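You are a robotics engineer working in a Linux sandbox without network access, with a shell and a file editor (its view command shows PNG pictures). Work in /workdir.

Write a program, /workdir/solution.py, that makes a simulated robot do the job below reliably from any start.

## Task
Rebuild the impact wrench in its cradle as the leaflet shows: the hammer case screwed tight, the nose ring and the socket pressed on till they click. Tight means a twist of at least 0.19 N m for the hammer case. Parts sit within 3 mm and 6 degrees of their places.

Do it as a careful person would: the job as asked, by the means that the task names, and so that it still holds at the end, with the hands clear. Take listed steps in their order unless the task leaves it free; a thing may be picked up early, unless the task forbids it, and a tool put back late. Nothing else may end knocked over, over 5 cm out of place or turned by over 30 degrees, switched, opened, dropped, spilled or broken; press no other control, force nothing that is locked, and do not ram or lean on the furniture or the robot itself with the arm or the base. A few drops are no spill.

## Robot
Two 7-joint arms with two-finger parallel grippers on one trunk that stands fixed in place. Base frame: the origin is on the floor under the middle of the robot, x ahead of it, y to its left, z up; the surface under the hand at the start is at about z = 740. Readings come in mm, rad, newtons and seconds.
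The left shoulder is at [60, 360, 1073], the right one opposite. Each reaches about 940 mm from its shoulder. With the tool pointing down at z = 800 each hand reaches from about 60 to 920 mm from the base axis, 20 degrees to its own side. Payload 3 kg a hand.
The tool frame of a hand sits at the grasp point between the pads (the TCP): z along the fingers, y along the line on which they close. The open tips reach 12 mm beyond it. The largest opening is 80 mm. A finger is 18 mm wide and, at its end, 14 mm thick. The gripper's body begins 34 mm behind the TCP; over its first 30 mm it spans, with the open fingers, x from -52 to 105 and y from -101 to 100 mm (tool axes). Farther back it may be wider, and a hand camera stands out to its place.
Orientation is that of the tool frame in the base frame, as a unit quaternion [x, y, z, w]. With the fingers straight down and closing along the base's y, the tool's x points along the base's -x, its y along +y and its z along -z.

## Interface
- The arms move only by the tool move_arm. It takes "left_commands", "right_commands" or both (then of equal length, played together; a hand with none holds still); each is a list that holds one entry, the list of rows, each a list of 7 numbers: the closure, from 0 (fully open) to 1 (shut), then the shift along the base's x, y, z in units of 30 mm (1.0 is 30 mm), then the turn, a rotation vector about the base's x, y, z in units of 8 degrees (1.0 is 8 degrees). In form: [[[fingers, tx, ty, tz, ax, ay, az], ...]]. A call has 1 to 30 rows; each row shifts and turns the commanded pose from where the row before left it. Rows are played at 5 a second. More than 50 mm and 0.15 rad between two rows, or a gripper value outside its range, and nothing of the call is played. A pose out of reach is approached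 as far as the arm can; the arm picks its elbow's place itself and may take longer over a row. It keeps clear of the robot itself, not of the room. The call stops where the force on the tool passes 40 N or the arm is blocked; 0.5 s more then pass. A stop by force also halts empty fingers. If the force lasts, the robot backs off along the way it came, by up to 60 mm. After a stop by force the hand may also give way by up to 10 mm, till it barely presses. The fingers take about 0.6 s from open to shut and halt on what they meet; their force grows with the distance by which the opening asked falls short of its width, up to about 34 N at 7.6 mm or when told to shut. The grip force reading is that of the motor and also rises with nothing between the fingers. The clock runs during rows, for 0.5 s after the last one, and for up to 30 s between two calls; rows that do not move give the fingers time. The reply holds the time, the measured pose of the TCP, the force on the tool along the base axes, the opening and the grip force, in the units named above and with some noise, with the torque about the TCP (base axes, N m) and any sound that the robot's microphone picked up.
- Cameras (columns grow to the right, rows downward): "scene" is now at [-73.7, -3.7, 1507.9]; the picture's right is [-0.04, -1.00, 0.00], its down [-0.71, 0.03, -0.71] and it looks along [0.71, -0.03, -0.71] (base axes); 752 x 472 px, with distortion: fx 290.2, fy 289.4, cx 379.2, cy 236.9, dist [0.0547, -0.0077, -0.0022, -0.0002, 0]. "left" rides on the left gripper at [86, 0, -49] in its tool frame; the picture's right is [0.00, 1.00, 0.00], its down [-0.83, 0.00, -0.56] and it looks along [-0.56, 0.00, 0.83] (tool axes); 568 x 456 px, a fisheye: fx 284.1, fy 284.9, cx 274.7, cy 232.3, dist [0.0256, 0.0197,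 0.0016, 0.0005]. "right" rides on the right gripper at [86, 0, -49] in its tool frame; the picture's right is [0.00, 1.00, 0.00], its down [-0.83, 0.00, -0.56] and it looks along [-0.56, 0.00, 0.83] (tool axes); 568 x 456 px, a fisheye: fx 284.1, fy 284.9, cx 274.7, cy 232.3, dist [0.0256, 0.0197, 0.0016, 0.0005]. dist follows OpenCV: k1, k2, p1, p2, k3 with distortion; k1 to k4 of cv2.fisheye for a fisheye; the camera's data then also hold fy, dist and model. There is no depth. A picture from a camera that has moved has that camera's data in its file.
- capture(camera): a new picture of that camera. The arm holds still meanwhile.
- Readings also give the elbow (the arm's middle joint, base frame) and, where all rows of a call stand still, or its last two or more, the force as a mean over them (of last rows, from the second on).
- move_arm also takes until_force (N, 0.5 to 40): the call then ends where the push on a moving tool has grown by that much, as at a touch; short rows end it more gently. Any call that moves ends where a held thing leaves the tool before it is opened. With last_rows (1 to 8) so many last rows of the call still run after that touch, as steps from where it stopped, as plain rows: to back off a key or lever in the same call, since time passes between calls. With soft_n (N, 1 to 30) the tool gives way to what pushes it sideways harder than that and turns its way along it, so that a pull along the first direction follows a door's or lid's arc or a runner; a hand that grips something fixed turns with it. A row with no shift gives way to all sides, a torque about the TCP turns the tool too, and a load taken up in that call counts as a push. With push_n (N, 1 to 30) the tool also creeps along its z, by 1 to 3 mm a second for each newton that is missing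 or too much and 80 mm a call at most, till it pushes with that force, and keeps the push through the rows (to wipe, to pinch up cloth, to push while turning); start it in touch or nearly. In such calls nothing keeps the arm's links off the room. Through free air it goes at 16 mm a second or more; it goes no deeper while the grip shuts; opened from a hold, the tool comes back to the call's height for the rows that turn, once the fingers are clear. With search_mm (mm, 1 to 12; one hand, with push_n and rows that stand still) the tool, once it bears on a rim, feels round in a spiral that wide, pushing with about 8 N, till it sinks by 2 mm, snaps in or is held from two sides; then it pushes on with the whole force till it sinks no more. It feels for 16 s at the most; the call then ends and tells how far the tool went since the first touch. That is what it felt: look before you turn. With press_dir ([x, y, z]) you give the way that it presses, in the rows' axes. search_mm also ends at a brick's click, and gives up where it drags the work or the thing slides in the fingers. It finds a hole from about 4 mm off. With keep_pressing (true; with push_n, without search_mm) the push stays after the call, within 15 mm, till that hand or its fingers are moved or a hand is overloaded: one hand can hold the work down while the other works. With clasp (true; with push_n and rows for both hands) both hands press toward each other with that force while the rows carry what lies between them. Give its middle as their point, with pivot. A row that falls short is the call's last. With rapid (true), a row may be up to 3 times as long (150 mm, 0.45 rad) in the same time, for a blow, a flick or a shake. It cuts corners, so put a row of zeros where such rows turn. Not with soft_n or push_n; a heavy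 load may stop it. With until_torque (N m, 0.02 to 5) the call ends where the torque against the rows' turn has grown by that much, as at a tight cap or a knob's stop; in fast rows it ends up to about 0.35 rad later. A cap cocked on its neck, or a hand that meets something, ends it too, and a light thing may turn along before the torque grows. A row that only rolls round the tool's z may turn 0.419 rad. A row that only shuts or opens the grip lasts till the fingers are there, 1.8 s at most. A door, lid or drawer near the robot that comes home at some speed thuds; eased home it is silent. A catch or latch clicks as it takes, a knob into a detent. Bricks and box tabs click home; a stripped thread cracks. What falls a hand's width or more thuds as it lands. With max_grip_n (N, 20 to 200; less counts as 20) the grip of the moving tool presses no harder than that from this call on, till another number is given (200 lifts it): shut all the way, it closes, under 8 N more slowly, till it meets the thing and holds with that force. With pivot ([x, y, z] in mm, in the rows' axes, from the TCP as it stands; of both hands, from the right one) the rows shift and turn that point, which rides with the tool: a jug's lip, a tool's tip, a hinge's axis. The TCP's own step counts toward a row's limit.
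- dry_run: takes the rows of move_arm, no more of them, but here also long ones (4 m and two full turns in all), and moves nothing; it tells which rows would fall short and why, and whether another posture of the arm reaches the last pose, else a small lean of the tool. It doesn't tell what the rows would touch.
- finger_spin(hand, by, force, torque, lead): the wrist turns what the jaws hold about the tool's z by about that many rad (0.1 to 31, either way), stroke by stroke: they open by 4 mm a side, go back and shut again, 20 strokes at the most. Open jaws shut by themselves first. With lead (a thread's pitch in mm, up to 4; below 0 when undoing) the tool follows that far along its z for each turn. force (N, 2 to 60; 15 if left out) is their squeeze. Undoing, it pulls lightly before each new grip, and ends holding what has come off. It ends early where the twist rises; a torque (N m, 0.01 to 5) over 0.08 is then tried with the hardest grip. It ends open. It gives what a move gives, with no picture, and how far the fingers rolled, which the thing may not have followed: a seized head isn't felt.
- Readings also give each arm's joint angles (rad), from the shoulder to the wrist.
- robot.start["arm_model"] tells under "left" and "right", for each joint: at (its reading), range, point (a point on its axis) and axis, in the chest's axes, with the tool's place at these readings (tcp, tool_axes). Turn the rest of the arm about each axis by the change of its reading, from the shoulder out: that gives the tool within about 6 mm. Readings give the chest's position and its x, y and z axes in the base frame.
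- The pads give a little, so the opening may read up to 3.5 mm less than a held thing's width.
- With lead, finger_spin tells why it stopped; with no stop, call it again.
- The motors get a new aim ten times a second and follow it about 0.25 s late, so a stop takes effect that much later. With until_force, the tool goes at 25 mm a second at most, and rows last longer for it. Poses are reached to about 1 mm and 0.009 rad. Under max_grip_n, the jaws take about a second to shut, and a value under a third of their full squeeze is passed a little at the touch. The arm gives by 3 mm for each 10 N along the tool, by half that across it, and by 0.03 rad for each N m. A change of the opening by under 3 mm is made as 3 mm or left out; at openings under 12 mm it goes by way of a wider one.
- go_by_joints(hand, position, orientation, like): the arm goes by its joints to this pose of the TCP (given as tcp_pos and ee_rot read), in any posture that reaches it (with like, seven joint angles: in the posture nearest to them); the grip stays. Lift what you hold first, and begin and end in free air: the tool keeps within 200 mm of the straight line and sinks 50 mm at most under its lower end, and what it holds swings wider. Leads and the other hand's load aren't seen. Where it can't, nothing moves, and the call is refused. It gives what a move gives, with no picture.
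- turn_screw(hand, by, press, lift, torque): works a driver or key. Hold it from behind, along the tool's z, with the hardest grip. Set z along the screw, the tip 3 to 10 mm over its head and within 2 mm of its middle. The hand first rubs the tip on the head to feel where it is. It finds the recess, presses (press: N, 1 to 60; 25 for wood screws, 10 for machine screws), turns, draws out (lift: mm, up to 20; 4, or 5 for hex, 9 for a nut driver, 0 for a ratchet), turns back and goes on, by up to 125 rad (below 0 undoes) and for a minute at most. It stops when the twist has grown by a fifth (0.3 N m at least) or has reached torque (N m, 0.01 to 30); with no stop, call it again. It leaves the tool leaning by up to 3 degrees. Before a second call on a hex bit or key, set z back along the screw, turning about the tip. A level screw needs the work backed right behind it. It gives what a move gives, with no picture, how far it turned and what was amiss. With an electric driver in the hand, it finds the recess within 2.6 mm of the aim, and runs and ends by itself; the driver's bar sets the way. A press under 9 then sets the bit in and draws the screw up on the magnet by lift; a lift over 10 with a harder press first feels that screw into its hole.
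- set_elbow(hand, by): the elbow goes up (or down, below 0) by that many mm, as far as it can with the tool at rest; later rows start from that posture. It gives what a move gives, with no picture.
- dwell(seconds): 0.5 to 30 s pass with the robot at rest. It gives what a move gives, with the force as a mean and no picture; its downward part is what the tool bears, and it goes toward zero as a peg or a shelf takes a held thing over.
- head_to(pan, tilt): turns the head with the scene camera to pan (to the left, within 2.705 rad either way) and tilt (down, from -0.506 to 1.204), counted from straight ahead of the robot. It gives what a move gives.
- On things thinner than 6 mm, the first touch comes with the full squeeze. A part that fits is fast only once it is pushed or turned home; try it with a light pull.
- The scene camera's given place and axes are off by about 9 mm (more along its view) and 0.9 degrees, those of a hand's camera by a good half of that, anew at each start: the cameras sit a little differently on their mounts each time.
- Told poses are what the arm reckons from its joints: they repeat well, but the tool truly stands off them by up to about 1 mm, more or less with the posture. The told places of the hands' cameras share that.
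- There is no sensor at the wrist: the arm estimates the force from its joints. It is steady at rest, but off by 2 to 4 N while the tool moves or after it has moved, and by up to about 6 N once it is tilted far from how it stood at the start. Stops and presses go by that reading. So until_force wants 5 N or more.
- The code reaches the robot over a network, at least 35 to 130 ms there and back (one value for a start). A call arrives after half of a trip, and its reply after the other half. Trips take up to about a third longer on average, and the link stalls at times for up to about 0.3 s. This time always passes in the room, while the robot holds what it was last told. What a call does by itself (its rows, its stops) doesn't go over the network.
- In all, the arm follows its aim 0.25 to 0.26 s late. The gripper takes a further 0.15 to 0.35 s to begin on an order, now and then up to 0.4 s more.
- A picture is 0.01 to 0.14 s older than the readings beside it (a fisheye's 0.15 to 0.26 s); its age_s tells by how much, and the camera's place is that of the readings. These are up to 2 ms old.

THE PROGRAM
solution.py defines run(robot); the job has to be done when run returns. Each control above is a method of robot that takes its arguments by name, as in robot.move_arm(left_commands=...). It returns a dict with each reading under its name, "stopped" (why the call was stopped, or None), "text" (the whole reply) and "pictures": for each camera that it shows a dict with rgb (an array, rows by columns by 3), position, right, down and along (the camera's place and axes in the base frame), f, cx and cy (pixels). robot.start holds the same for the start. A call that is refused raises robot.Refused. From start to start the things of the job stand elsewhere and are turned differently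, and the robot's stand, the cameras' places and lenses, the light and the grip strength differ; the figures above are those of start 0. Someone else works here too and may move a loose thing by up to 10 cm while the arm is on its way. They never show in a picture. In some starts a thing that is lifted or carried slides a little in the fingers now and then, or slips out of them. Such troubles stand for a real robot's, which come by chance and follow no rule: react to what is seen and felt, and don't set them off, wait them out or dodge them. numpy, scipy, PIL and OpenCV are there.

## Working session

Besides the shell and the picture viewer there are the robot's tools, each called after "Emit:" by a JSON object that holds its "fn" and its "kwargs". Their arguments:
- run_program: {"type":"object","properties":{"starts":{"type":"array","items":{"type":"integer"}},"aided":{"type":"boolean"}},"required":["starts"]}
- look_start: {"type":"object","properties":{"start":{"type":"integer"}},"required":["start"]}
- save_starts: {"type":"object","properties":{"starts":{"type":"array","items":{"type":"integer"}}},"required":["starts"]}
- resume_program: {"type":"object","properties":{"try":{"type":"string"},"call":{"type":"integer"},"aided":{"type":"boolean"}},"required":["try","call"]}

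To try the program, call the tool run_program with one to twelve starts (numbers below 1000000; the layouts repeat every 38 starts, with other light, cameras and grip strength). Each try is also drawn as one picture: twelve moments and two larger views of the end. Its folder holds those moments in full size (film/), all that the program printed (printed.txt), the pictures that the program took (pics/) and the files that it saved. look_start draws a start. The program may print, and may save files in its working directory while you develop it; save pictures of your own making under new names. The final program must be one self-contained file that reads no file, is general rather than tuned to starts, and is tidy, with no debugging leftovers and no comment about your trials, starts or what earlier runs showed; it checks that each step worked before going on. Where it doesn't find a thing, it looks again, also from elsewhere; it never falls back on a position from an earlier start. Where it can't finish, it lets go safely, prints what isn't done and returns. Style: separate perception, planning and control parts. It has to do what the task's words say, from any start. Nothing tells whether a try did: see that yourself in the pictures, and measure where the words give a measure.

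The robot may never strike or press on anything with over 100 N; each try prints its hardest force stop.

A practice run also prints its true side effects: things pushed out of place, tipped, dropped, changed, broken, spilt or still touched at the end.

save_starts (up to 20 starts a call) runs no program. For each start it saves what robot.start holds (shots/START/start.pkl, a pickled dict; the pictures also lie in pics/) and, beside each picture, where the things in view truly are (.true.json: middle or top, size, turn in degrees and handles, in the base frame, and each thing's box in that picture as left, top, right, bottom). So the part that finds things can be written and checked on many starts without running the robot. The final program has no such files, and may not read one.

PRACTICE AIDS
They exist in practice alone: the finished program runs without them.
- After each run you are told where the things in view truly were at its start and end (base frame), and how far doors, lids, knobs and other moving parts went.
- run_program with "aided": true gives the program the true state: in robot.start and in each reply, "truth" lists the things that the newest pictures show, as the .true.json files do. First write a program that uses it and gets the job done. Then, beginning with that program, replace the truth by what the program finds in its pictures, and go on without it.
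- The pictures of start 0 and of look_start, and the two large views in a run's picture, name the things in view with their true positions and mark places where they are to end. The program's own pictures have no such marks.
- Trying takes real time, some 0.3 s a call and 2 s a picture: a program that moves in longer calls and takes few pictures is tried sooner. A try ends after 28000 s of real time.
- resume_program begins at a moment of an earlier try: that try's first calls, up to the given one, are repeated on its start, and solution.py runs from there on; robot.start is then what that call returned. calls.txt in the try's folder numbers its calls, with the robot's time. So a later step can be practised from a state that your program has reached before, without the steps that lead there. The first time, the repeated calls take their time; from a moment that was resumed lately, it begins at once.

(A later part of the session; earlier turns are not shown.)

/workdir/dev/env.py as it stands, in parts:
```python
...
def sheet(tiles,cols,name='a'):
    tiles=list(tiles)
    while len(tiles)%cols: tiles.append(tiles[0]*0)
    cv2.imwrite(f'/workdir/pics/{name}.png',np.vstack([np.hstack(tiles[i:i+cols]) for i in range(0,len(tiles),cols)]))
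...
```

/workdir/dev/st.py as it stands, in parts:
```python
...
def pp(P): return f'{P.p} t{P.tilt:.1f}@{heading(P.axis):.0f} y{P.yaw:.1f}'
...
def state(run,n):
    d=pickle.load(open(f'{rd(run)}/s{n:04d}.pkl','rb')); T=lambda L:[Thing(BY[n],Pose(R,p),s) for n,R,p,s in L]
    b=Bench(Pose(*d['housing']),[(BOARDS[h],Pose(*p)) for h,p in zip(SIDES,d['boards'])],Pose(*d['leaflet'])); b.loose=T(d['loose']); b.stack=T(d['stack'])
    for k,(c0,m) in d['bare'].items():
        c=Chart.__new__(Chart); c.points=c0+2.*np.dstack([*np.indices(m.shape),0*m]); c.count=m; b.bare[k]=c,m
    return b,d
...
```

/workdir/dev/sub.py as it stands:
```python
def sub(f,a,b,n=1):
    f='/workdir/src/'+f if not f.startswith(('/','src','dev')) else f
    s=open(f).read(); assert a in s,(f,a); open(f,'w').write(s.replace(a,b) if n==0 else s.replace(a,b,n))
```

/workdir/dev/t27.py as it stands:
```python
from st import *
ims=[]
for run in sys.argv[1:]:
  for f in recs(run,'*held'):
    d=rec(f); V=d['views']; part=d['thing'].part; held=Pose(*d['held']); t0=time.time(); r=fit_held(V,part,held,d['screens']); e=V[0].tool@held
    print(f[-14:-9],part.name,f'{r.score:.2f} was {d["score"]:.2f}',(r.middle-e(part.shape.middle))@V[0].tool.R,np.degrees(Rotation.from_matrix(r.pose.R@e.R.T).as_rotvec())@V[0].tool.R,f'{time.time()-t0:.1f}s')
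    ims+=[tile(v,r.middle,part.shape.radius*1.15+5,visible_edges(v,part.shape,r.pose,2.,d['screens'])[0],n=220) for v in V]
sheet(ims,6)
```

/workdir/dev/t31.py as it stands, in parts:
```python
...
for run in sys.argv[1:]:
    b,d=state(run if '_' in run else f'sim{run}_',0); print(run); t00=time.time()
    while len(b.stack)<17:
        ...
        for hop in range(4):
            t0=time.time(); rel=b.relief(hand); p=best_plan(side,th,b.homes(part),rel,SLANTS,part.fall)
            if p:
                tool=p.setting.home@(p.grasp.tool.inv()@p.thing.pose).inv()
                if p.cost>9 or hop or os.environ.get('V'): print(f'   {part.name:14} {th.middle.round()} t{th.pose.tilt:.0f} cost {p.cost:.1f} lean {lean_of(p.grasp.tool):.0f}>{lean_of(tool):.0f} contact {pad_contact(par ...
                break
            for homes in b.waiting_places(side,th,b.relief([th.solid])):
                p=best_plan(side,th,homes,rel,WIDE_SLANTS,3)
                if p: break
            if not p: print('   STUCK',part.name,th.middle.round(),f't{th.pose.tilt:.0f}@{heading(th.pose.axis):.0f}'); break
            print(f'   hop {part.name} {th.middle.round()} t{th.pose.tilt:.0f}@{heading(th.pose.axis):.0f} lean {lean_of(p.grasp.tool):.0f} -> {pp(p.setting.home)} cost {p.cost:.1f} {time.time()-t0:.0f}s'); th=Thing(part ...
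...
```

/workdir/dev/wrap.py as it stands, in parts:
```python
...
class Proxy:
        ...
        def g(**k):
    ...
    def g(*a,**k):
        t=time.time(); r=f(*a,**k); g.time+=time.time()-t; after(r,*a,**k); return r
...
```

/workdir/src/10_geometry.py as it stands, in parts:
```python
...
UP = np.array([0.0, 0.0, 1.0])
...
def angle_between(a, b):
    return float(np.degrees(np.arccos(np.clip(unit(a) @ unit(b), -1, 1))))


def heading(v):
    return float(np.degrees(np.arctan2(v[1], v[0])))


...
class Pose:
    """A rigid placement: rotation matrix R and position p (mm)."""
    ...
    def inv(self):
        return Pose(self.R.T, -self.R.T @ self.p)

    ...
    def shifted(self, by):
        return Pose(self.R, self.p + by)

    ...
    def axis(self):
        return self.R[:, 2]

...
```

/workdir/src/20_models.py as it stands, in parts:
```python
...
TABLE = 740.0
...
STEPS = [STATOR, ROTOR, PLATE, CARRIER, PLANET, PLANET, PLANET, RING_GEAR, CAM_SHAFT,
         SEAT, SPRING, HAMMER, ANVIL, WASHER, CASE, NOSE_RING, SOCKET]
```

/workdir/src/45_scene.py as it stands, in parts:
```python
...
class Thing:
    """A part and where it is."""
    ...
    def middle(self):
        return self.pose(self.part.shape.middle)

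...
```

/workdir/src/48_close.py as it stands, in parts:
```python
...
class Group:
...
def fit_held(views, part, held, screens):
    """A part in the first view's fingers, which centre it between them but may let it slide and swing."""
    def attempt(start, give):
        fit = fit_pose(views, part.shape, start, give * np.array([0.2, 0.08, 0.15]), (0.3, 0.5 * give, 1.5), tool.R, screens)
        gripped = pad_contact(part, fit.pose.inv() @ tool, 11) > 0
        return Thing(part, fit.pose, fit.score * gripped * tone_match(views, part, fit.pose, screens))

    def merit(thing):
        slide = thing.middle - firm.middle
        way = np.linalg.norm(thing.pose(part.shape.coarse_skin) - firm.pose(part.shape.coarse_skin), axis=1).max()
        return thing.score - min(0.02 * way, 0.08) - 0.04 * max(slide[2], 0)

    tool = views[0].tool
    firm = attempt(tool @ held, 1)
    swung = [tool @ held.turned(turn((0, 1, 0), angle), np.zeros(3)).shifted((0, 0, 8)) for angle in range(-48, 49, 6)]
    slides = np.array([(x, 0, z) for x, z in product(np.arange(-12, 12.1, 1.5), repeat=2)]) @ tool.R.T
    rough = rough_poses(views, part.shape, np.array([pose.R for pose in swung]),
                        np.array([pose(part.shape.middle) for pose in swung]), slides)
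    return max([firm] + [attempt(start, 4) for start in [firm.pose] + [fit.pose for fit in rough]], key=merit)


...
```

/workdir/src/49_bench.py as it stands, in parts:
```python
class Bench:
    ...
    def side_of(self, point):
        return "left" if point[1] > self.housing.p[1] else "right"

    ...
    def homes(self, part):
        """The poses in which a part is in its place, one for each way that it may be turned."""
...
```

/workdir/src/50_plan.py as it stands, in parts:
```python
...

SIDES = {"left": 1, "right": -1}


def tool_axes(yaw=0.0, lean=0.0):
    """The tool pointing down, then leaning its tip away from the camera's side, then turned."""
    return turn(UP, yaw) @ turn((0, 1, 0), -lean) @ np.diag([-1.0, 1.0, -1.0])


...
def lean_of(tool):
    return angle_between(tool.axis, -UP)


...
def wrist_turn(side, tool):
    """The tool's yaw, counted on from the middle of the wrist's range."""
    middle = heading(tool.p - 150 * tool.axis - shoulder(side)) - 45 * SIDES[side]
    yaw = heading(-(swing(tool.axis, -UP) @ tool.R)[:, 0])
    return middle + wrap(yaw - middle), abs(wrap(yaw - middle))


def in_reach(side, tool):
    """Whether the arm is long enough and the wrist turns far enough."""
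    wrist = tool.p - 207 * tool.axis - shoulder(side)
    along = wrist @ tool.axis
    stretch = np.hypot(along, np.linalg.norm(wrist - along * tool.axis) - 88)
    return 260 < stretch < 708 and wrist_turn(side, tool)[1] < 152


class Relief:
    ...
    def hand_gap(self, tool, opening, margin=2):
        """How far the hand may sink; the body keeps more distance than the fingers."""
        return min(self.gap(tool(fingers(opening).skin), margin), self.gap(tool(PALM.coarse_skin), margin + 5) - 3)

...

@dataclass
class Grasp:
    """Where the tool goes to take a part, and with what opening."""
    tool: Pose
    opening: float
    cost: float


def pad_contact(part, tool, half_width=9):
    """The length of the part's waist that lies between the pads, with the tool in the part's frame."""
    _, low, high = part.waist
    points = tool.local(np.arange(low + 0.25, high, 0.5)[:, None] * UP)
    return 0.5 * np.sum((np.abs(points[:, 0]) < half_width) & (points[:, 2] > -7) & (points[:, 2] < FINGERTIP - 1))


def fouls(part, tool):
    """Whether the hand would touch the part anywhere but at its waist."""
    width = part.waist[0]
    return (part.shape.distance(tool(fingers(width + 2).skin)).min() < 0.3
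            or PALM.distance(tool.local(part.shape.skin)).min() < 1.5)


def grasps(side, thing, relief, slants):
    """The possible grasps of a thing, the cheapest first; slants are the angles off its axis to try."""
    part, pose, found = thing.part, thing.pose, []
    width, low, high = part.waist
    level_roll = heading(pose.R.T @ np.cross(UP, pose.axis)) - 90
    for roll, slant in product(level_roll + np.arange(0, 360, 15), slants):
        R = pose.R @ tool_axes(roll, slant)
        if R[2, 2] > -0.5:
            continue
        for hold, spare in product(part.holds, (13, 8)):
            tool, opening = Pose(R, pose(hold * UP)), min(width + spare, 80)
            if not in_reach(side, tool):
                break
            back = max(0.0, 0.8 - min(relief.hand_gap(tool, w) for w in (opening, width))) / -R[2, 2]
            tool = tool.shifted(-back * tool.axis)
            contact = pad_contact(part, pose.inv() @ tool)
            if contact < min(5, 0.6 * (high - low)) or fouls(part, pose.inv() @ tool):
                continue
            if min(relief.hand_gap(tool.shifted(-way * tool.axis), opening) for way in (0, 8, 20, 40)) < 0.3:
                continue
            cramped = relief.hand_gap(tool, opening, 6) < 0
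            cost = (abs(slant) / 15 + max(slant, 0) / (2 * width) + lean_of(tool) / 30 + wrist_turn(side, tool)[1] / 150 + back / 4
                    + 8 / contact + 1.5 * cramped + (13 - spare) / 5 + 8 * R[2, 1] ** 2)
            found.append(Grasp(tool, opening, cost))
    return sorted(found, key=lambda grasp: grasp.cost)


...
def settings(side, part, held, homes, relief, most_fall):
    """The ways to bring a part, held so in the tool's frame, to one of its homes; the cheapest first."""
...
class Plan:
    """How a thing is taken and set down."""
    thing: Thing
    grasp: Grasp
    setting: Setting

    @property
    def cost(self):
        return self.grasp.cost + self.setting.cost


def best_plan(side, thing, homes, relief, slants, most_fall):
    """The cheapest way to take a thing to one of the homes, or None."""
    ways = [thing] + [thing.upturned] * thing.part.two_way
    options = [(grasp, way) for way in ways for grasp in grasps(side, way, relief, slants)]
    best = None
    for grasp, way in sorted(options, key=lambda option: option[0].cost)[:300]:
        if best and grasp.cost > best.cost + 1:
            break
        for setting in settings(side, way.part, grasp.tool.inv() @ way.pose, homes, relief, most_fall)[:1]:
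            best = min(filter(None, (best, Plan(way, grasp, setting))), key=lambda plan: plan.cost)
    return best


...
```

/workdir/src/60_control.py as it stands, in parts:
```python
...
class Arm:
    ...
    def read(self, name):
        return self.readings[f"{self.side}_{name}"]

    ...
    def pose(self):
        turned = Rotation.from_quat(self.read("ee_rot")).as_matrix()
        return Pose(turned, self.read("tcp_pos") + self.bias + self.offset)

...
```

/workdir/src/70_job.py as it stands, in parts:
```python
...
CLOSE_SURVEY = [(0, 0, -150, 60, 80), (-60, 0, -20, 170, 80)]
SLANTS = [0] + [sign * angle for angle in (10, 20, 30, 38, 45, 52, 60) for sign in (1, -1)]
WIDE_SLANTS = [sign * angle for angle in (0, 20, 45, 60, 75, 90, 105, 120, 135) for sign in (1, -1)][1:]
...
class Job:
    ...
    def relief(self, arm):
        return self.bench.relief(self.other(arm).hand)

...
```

```bash
cd /workdir && python3 - <<'E'
import sys; sys.path.insert(0,'dev')
from sub import sub
sub('48_close.py','''    return max([firm] + [attempt(start, 4) for start in [firm.pose] + [fit.pose for fit in rough]], key=merit)''','''    near = [firm.pose.shifted(tool.R @ (x, 0, z)) for x, z in ((0, 0), (2, 0), (-2, 0), (0, 2), (0, -2))]
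    return max([firm] + [attempt(start, 4) for start in near + [fit.pose for fit in rough]], key=merit)''')
E
cd dev; python3 t27.py 024 023 | tail -30; cat > t39.py <<'E'
from st import *
T=[]
for run,name in [a.split(':') for a in sys.argv[1:]]:
    b,d=state(run if '_' in run else f'sim{run}_',0); i=[p.name for p in STEPS].index(name)
    while len(b.stack)<i:
        part=STEPS[len(b.stack)]; th=next((t for t in b.loose if t.part is part),None)
        if th: b.loose.remove(th)
        b.stack.append(Thing(part,b.homes(part)[0]))
    th=next(t for t in b.loose if t.part.name==name); r=b.relief(); x,y=(th.middle[:2]-r.CORNER).astype(int)
    im=cv2.applyColorMap((np.sqrt((r.top[x-170:x+170,y-190:y+190]-TABLE).clip(0,150)/150)*255).astype(np.uint8)[::-1,::-1],cv2.COLORMAP_TURBO); T.append(im)
    side=b.side_of(th.middle); b.loose.remove(th); G=grasps(side,th,b.relief(),WIDE_SLANTS); print(run,name,pp(th.pose),len(G),[(round(lean_of(g.tool)),round(angle_between(g.tool.axis,-th.pose.axis))) for g in G[:5]])
sheet(T,len(T))
E
python3 t39.py "2:hammer case" "7:hammer case" "6:planet carrier" "5:anvil"; python3 t31.py 0 2 3 5 6 7
```

```text
v0404 nose ring 0.33 was 0.28 [-2.03 -0.18 -0.06] [ 0.07 -1.17 -0.59] 0.4s
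v0407 nose ring 0.29 was 0.29 [0.84 0.26 0.04] [-0.05 -1.9   0.15] 0.4s
v0436 socket 0.51 was 0.49 [ 0.31 -0.09 -1.51] [ 0.01  0.11 -0.29] 0.2s
v0439 socket 0.51 was 0.51 [-0.59 -0.05  0.86] [ 0.02  0.38 -0.72] 0.3s
v0043 stator 0.54 was 0.54 [-0.54 -0.25  1.  ] [-0.16  0.24  0.03] 0.3s
v0094 rotor 0.55 was 0.55 [1.02 0.18 3.98] [-0.02 13.46  0.15] 0.3s
v0097 rotor 0.54 was 0.53 [-0.19 -0.2   0.4 ] [ 0.03 -0.59  0.68] 0.3s
v0119 bearing plate 0.60 was 0.60 [-0.34  0.05 -0.58] [ 0.42  0.84 -0.16] 0.3s
v0136 planet carrier 0.47 was 0.47 [-0.46  0.58  0.17] [ 0.07  2.31 -0.2 ] 0.3s
v0155 planet gear 0.59 was 0.55 [-1.56  0.03  0.21] [ 0.01 -0.79 -0.05] 0.2s
v0173 planet gear 0.46 was 0.46 [-0.01  0.   -0.02] [ 0.   -0.05 -0.  ] 0.2s
v0179 planet gear 0.50 was 0.50 [-0.    0.   -0.01] [ 0.01 -0.01 -0.  ] 0.2s
v0197 planet gear 0.55 was 0.55 [-0.36 -0.06 -0.01] [-0.   -0.25 -0.  ] 0.2s
v0215 ring gear 0.52 was 0.52 [-0.18  0.   -0.24] [-0.08 -0.08 -0.  ] 0.3s
v0232 cam shaft 0.49 was 0.49 [-0.9   0.14  0.77] [-0.07  0.78 -0.13] 0.4s
v0250 spring seat 0.45 was 0.45 [-0.17 -0.01 -0.17] [ 0.01 -0.06  0.  ] 0.3s
v0268 spring 0.47 was 0.47 [ 0.27 -0.11 -0.1 ] [ 0.09 -0.62  0.01] 0.3s
v0285 hammer 0.54 was 0.54 [-0.17 -0.02 -0.24] [ 0.02 -0.09  0.71] 0.4s
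v0343 anvil 0.53 was 0.50 [-0.7  -0.01  0.21] [ 0.34  1.73 -1.17] 0.4s
v0361 thrust washer 0.50 was 0.50 [-0.   -0.   -0.03] [ 0.03 -0.12  0.  ] 0.3s
v0379 hammer case 0.65 was 0.65 [-0.02 -0.01  0.09] [-0.01  0.03  0.27] 0.6s
2 hammer case [ 726.97 -125.29  769.95] t90.0@1 y0.7 0 []
7 hammer case [868.65 -78.01 769.76] t90.9@-58 y-58.2 0 []
6 planet carrier [633.14 220.47 749.05] t3.4@140 y18.8 0 []
5 anvil [ 668.46 -143.32  751.15] t95.6@139 y149.2 0 []
0
   hop hammer case [ 811. -187.  779.] t90@1 lean 15 -> [583.88 -73.3  769.7 ] t90.0@-128 y-128.1 cost 10.6 1s
   hammer case    [ 555. -110.  770.] t90 cost 4.0 lean 30>60 contact 14.5 fall 0.0 yaw 52>210 0.2s
2
   hop rotor [874. 234. 751.] t91@-5 lean 29 -> [679.92 397.67 752.4 ] t90.0@136 y135.8 cost 12.9 0s
   rotor          [657. 420. 752.] t90 cost 5.4 lean 30>60 contact 13.5 fall 0.0 yaw -44>-210 0.2s
   hop anvil [ 677. -126.  750.] t96@108 lean 18 -> [ 676.08 -483.03  750.35] t90.0@-143 y-153.5 cost 15.5 0s
   anvil          [ 659. -496.  750.] t90 cost 8.7 lean 30>60 contact 14.0 fall 0.0 yaw 37>-79 0.1s
   STUCK hammer case [ 774. -125.  770.] t90@1
3
   STUCK planet carrier [704.  50. 754.] t17@-87
   STUCK hammer case [ 748. -169.  783.] t103@10
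5
   STUCK anvil [ 652. -129.  749.] t96@139
   hop hammer case [ 785. -171.  778.] t90@50 lean 0 -> [ 691.19 -493.95  769.7 ] t90.0@121 y121.2 cost 9.5 1s
   hammer case    [ 667. -454.  770.] t90 cost 3.9 lean 52>38 contact 11.0 fall 0.0 yaw 121>45 0.3s
   socket         [ 801. -376.  758.] t106 cost 9.6 lean 49>60 contact 10.5 fall 0.0 yaw -94>14 0.1s
6
   STUCK planet carrier [633. 221. 758.] t3@140
   socket         [ 810. -366.  763.] t92 cost 10.5 lean 35>60 contact 8.0 fall 0.0 yaw 57>75 0.1s
7
   hop rotor [625. 113. 753.] t91@-94 lean 29 -> [679.92 397.67 752.4 ] t90.0@136 y135.7 cost 13.7 0s
   rotor          [657. 420. 752.] t90 cost 5.4 lean 30>60 contact 13.5 fall 0.0 yaw -44>-210 0.2s
   STUCK hammer case [ 893. -118.  769.] t91@-58
```

View /workdir/pics/a.png

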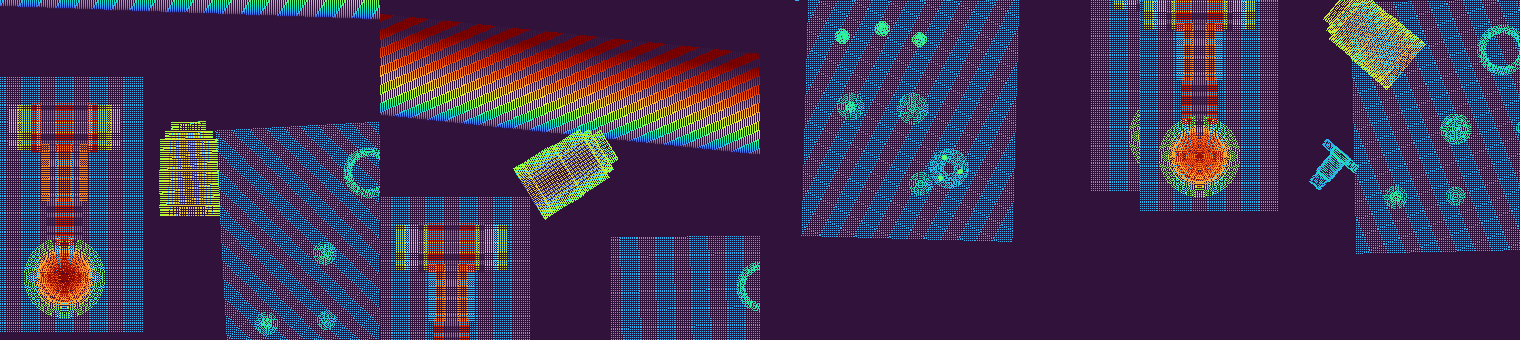

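```bash
cd /workdir && python3 - <<'E'
import sys; sys.path.insert(0,'dev')
from sub import sub
sub('50_plan.py','''def grasps(side, thing, relief, slants):
    """The possible grasps of a thing, the cheapest first; slants are the angles off its axis to try."""
    part, pose, found = thing.part, thing.pose, []
    width, low, high = part.waist
''','''def grasps(side, thing, relief, anyhow):
    """The grasps that suit building a thing in, or (anyhow) all that lift it; the cheapest first."""
    part, pose, found = thing.part, thing.pose, []
    width, low, high = part.waist
    slants = WIDE_SLANTS if anyhow else SLANTS
    holds = part.holds + tuple(np.arange(low + 7, high - 9, 12 if anyhow else np.inf)[:9 * anyhow])
''')
sub('50_plan.py','product(part.holds, (13, 8))','product(holds, (13, 8))')
sub('50_plan.py','back = max(0.0, 0.8 - min(','back = max(0.0, 0.4 - min(')
sub('50_plan.py','contact < min(5, 0.6 * (high - low))','contact < min(5, 0.4 * (high - low))')
sub('50_plan.py','for way in (0, 8, 20, 40)) < 0.3','for way in (0, 8, 20, 40)) < 0.1')
sub('50_plan.py','''def best_plan(side, thing, homes, relief, slants, most_fall):
    """The cheapest way to take a thing to one of the homes, or None."""
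    ways = [thing] + [thing.upturned] * thing.part.two_way
    options = [(grasp, way) for way in ways for grasp in grasps(side, way, relief, slants)]
    best = None
    for grasp, way in sorted(options, key=lambda option: option[0].cost)[:300]:
        if best and grasp.cost > best.cost + 1:
            break
        for setting in settings(side, way.part, grasp.tool.inv() @ way.pose, homes, relief, most_fall)[:1]:
            best = min(filter(None, (best, Plan(way, grasp, setting))), key=lambda plan: plan.cost)
    return best''','''def best_plan(side, options, homes, relief, most_fall):
    """The cheapest way to take a thing by one of these grasps to one of the homes, or None."""
    best = None
    for grasp in options[:300]:
        if best and grasp.cost > best.cost + 1:
            break
        for setting in settings(side, grasp.thing.part, grasp.held, homes, relief, most_fall)[:1]:
            best = min(filter(None, (best, Plan(grasp, setting))), key=lambda plan: plan.cost)
    return best''')
s=open('src/50_plan.py').read()
a=s.index('@dataclass\nclass Grasp'); b=s.index('def pad_contact')
s=s[:a]+'''@dataclass
class Grasp:
    """Where the tool goes to take a thing, and with what opening."""
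    thing: Thing
    tool: Pose
    opening: float
    cost: float

    @property
    def held(self):
        return self.tool.inv() @ self.thing.pose


'''+s[b:]
a=s.index('def grasps('); b=s.index('@dataclass\nclass Setting')
s=s[:a]+'''def make_grasp(side, thing, tool, spare, relief):
    """The grasp at a pose, drawn back as far as the surroundings ask; None if it would not hold."""
    part, pose = thing.part, thing.pose
    width, low, high = part.waist
    opening = min(width + spare, 80)
    back = max(0.0, 0.4 - min(relief.hand_gap(tool, w) for w in (opening, width))) / -tool.axis[2]
    tool = tool.shifted(-back * tool.axis)
    contact = pad_contact(part, pose.inv() @ tool)
    if contact < min(5, 0.4 * (high - low)) or fouls(part, pose.inv() @ tool):
        return None
    if min(relief.hand_gap(tool.shifted(-way * tool.axis), opening) for way in (0, 8, 20, 40)) < 0.1:
        return None
    cramped = relief.hand_gap(tool, opening, 6) < -1
    slant, camera_low = angle_between(tool.axis, -pose.axis), tool.R[:, 0] @ pose.axis < 0
    return Grasp(thing, tool, opening, slant / 15 + camera_low * slant / (2 * width) + lean_of(tool) / 30
                 + wrist_turn(side, tool)[1] / 150 + back / 4 + 8 / contact + 1.5 * cramped + (13 - spare) / 5
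                 + 8 * tool.R[2, 1] ** 2)


def grasps(side, thing, relief, anyhow=False):
    """The grasps that suit building a thing in, or (anyhow) all that lift it; the cheapest first."""
    part, found = thing.part, []
    holds = part.holds + tuple(np.arange(part.waist[1] + 7, part.waist[2] - 9, 12)) * anyhow
    for way in [thing] + [thing.upturned] * part.two_way:
        level_roll = heading(way.pose.R.T @ np.cross(UP, way.pose.axis)) - 90
        for roll, slant, hold in product(np.arange(0, 360, 15), WIDE_SLANTS if anyhow else SLANTS, holds):
            tool = way.pose @ Pose(tool_axes(level_roll + roll, slant), hold * UP)
            if lean_of(tool) < 60.5 and in_reach(side, tool):
                found += [make_grasp(side, way, tool, spare, relief) for spare in (13, 8)]
    return sorted(filter(None, found), key=lambda grasp: grasp.cost)


'''+s[b:]
s=s.replace('''    """How a thing is taken and set down."""
    thing: Thing
''','''    """How a thing is taken and set down."""
''').replace('''SIDES = {"left": 1, "right": -1}
''','''SIDES = {"left": 1, "right": -1}

# The angles between the tool and a part's axis at which the part may be taken.
SLANTS = [0] + [sign * angle for angle in (10, 20, 30, 38, 45, 52, 60) for sign in (1, -1)]
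WIDE_SLANTS = [0] + [sign * angle for angle in (20, 45, 60, 75, 90, 105, 120, 135) for sign in (1, -1)]
''')
open('src/50_plan.py','w').write(s)
s=open('src/70_job.py').read()
a=s.index('SLANTS = [0]'); b=s.index('HOVER = ')
s=s[:a]+s[b:]
open('src/70_job.py','w').write(s)
s=open('dev/t31.py').read()
s=s.replace('best_plan(side,th,b.homes(part),rel,SLANTS,part.fall)','best_plan(side,grasps(side,th,rel),b.homes(part),rel,part.fall)').replace('p.thing.pose','p.grasp.thing.pose').replace("            for homes in b.waiting","            G=grasps(side,th,rel,True)\n            for homes in b.waiting").replace('best_plan(side,th,homes,rel,WIDE_SLANTS,3)','best_plan(side,G,homes,rel,3)').replace("print('   STUCK',","print('   STUCK',len(G),")
open('dev/t31.py','w').write(s)
E
cd dev; python3 t31.py 0 2 3 5 6 7
```

```text
0
   hop hammer case [ 811. -187.  779.] t90@1 lean 0 -> [583.88 -73.3  769.7 ] t90.0@-128 y-128.1 cost 7.5 2s
   hammer case    [ 555. -110.  770.] t90 cost 4.0 lean 30>60 contact 14.5 fall 0.0 yaw 52>210 0.2s
2
   hop rotor [874. 234. 751.] t91@-5 lean 29 -> [679.92 397.67 752.4 ] t90.0@136 y135.8 cost 12.7 0s
   rotor          [657. 420. 752.] t90 cost 5.3 lean 30>60 contact 13.5 fall 0.0 yaw -44>-210 0.2s
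   hop anvil [ 677. -126.  750.] t96@108 lean 18 -> [ 676.08 -483.03  750.35] t90.0@-143 y-153.5 cost 14.7 0s
   anvil          [ 659. -496.  750.] t90 cost 8.5 lean 30>60 contact 15.0 fall 0.0 yaw 37>-79 0.1s
   hop hammer case [ 774. -125.  770.] t90@1 lean 15 -> [ 696.19 -467.76  769.7 ] t90.0@-143 y-142.9 cost 8.7 1s
   hammer case    [ 659. -496.  770.] t90 cost 4.0 lean 30>60 contact 14.5 fall 0.0 yaw 37>210 0.2s
3
   hop hammer case [ 748. -169.  783.] t103@10 lean 32 -> [ 706.85 -539.65  769.7 ] t90.0@-149 y-147.7 cost 11.9 1s
   hammer case    [ 667. -564.  770.] t90 cost 4.1 lean 30>60 contact 14.5 fall 0.0 yaw 31>209 0.2s
5
   STUCK 0 anvil [ 652. -129.  749.] t96@139
   hop hammer case [ 785. -171.  778.] t90@50 lean 15 -> [ 713.15 -461.15  769.7 ] t90.0@171 y171.2 cost 8.0 1s
   hammer case    [ 667. -454.  770.] t90 cost 4.2 lean 30>60 contact 14.5 fall 0.0 yaw -9>210 0.3s
   socket         [ 801. -376.  758.] t106 cost 9.3 lean 49>60 contact 12.0 fall 0.0 yaw -94>14 0.1s
6
7
   hop rotor [625. 113. 753.] t91@-94 lean 29 -> [679.92 397.67 752.4 ] t90.0@136 y135.7 cost 14.3 0s
   rotor          [657. 420. 752.] t90 cost 5.3 lean 30>60 contact 13.5 fall 0.0 yaw -44>-210 0.2s
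   hop hammer case [ 893. -118.  769.] t91@-58 lean 30 -> [ 687.32 -404.33  769.7 ] t90.0@-137 y-137.3 cost 10.5 0s
   hammer case    [ 653. -436.  770.] t90 cost 4.0 lean 30>60 contact 14.5 fall 0.0 yaw 43>210 0.2s
```

```bash
cd /workdir && cat src/35_calib.py; cat dev/build.py
```

```text
# ======================================================================
# Perception: how the camera sits on the hand
# ======================================================================

def top_view(view, box, height):
    """The picture laid flat on a level plane (1 pixel a mm) and where that is trustworthy."""
    x, y = np.meshgrid(np.arange(box[0], box[1]), np.arange(box[2], box[3]), indexing="ij")
    points = np.dstack([x, y, np.full(x.shape, height)]).astype(float)
    pixels = view.project(points)
    slant = np.sum((points - view.eye) ** 2, -1) / abs(view.eye[2] - height)
    good = view.framed(pixels) & (pixels[..., 1] < view.centre[1] + 65) & (slant < 480)
    return sample(view.smooth, pixels), good


def match_bench(views, box, height, span, half=13):
    """Marks on the bench that two views share: rows of (view, view, ray, ray)."""
    flats, matches = [], []
    for view in views:
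        flat, good = top_view(view, box, height)
        grey = np.log(flat.mean(-1) + 8)
        grey = cv2.GaussianBlur(grey, (0, 0), 1) - cv2.GaussianBlur(grey, (0, 0), 5)
        good = cv2.erode(good.astype(np.uint8), np.ones((2 * half + 9,) * 2, np.uint8))
        good[:half + span], good[-half - span:], good[:, :half + span], good[:, -half - span:] = 0, 0, 0, 0
        flats.append((grey, good))
    for i, (grey, good) in enumerate(flats):
        corners = cv2.goodFeaturesToTrack(np.clip(grey, -0.12, 0.12), 120, 0.02, 12, mask=good, blockSize=13)
        for c, r in [] if corners is None else corners[:, 0].astype(int):
            patch, wide = grey[r - half:r + half + 1, c - half:c + half + 1], half + span
            for j, (other, other_good) in enumerate(flats):
                if j == i or not other_good[r, c]:
                    continue
                around = other[r - wide:r + wide + 1, c - wide:c + wide + 1]
                peak = sharp_peak(cv2.matchTemplate(around, patch, cv2.TM_CCOEFF_NORMED))
                if peak is not None:
                    here = np.array([box[0] + r, box[2] + c, height], float)
                    there = here + [*(peak - span), 0]
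                    rays = unit(views[i].camera.local(here)), unit(views[j].camera.local(there))
                    matches.append((i, j, *rays[0], *rays[1]))
    return np.array(matches).reshape(-1, 8)


def sharp_peak(likeness):
    """The place of a high and pointed peak, finer than a pixel, or None."""
    a, b = np.unravel_index(likeness.argmax(), likeness.shape)
    if likeness[a, b] < 0.8 or min(a, b) == 0 or max(a, b) == len(likeness) - 1:
        return None
    n = likeness[a - 1:a + 2, b - 1:b + 2].astype(float)
    mixed = (n[2, 2] + n[0, 0] - n[0, 2] - n[2, 0]) / 4
    bend = -np.array([[n[0, 1] + n[2, 1] - 2 * n[1, 1], mixed], [mixed, n[1, 0] + n[1, 2] - 2 * n[1, 1]]])
    if np.linalg.eigvalsh(bend)[0] < 0.015:
        return None
    fine = np.linalg.solve(bend, [(n[2, 1] - n[0, 1]) / 2, (n[1, 2] - n[1, 0]) / 2])
    return np.array([a, b]) + fine if np.abs(fine).max() <= 1 else None


def adjust_bundle(views, matches, mount, slack):
    """The mount, within slack (mm) of the given one, and the small errors of the told tool poses
    that make matching rays meet. Returns the mount, the cameras' poses and the marks' heights."""
    first, second = matches[:, 0].astype(int), matches[:, 1].astype(int)
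    tools = np.array([v.tool.R for v in views]), np.array([v.tool.p for v in views])
    scale = np.r_[slack, [0.01] * 3, np.tile([0.3] * 3 + [0.0008] * 3, len(views))]

    def place(x):
        x = (x * scale).reshape(-1, 6)
        new = Pose(Rotation.from_rotvec(x[0, 3:]).as_matrix() @ mount.R, mount.p + x[0, :3])
        R = Rotation.from_rotvec(x[1:, 3:]).as_matrix() @ tools[0] @ new.R
        p = tools[1] + tools[0] @ new.p + x[1:, :3]
        a = np.einsum("nij,nj->ni", R[first], matches[:, 2:5])
        b = np.einsum("nij,nj->ni", R[second], matches[:, 5:8])
        base, normal = p[second] - p[first], np.cross(a, b)
        far = np.sum(np.cross(base, b) * normal, 1) / np.sum(normal ** 2, 1)
        return new, R, p, np.sum(base * unit(normal), 1), p[first, 2] + a[:, 2] * far

    def errors(x):
        gap = place(x)[3] / 0.3
        return np.r_[gap / (1 + gap ** 2) ** 0.25, x]

    new, R, p, gap, heights = place(least_squares(errors, np.zeros(len(scale))).x)
    return new, [Pose(*pair) for pair in zip(R, p)], heights[np.abs(gap) < 0.5]


def pad_edges(opening):
    """Points and tangents on three edges of each finger pad, in the tool's frame."""
    rows = []
    for side in (-1, 1):
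        rows += [(8.75, side * (opening / 2 + y), 9.7, 0, 1, 0) for y in np.arange(2.5, 8.6)]
        rows += [(-8.75, side * (opening / 2 + y), -5.4, 0, 1, 0) for y in np.arange(2.5, 6.6)]
        rows += [(8.75, side * (opening / 2 + 9.3), z, 0, 0, 1) for z in np.arange(-3.5, 8.6, 1.5)]
    return np.array(rows)[:, :3], np.array(rows)[:, 3:]


def seat_on_fingers(views, mount):
    """Shifts the mount until the fingers are where the pictures show them; also gives the score."""
    def measure(trial, reach):
        rows, gaps, clear = [], [], []
        for view in views:
            view.remount(trial)
            points, tangents = pad_edges(view.opening)
            points, pixels = view.tool(points), view.project(view.tool(points))
            normals = unit(view.project(points + 0.1 * tangents @ view.tool.R.T) - pixels)[:, ::-1] * [1, -1]
            gap, strength = view.edge_offsets(pixels, normals, reach)
            rows.append(-pixel_rates(view, points, pixels, normals) @ view.tool.R)
            gaps.append(gap)
            clear.append(strength)
        return np.vstack(rows), np.concatenate(gaps), np.concatenate(clear)

    def score(trial, reach):
        _, gaps, clear = measure(trial, reach)
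        return float(np.mean(clear * np.exp(-(gaps / (0.6 * reach)) ** 2)))

    mount = max((mount.shifted((0, 0, dz)) for dz in np.arange(-16, 16.1)), key=lambda m: score(m, 4))
    for reach in (6, 4, 3, 2, 2):
        rows, gaps, clear = measure(mount, reach)
        weighted = rows.T * clear / (1 + (gaps / (0.5 * reach)) ** 2) ** 2
        mount = mount.shifted(np.linalg.solve(weighted @ rows + np.eye(3), weighted @ gaps))
    return mount, score(mount, 1.5)


def calibrate(views, box, height):
    """Finds the camera's mount and the bench's height, and corrects the views. None if unsure."""
    matches = match_bench(views, box, height, 18)
    if len(matches) < 60:
        return None
    mount, _, _ = adjust_bundle(views, matches, NOMINAL_MOUNT, (6, 6, 0.1))
    mount, _ = seat_on_fingers(views, mount)
    matches = match_bench(views, box, height, 7)
    if len(matches) < 60:
        return None
    mount, _, _ = adjust_bundle(views, matches, mount, (0.5, 0.5, 0.1))
    mount, score = seat_on_fingers(views, mount)
    _, cameras, heights = adjust_bundle(views, matches, mount, (0.01, 0.01, 0.01))
    for view, camera in zip(views, cameras):
        view.tool = camera @ mount.inv()
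        view.remount(mount)
    levels = np.arange(height - 6, height + 6, 0.1)[:, None]
    votes = sum(np.exp(-((heights - levels - up) / 0.4) ** 2).sum(1) for up in (0, BOARD_THICKNESS))
    return (mount, float(levels[votes.argmax(), 0])) if score > 0.45 else None
import glob,sys
def text(extra=()):
    return '\n\n'.join(open(f).read() for f in sorted(glob.glob('/workdir/src/*.py'))+list(extra))
def load():
    import types
    m=types.ModuleType('sol'); sys.modules['sol']=m
    for f in sorted(glob.glob('/workdir/src/*.py')): exec(compile(open(f).read(),f,'exec'),m.__dict__)
    return m
if __name__=='__main__':
    open('/workdir/solution.py','w').write(text(sys.argv[1:]))
```

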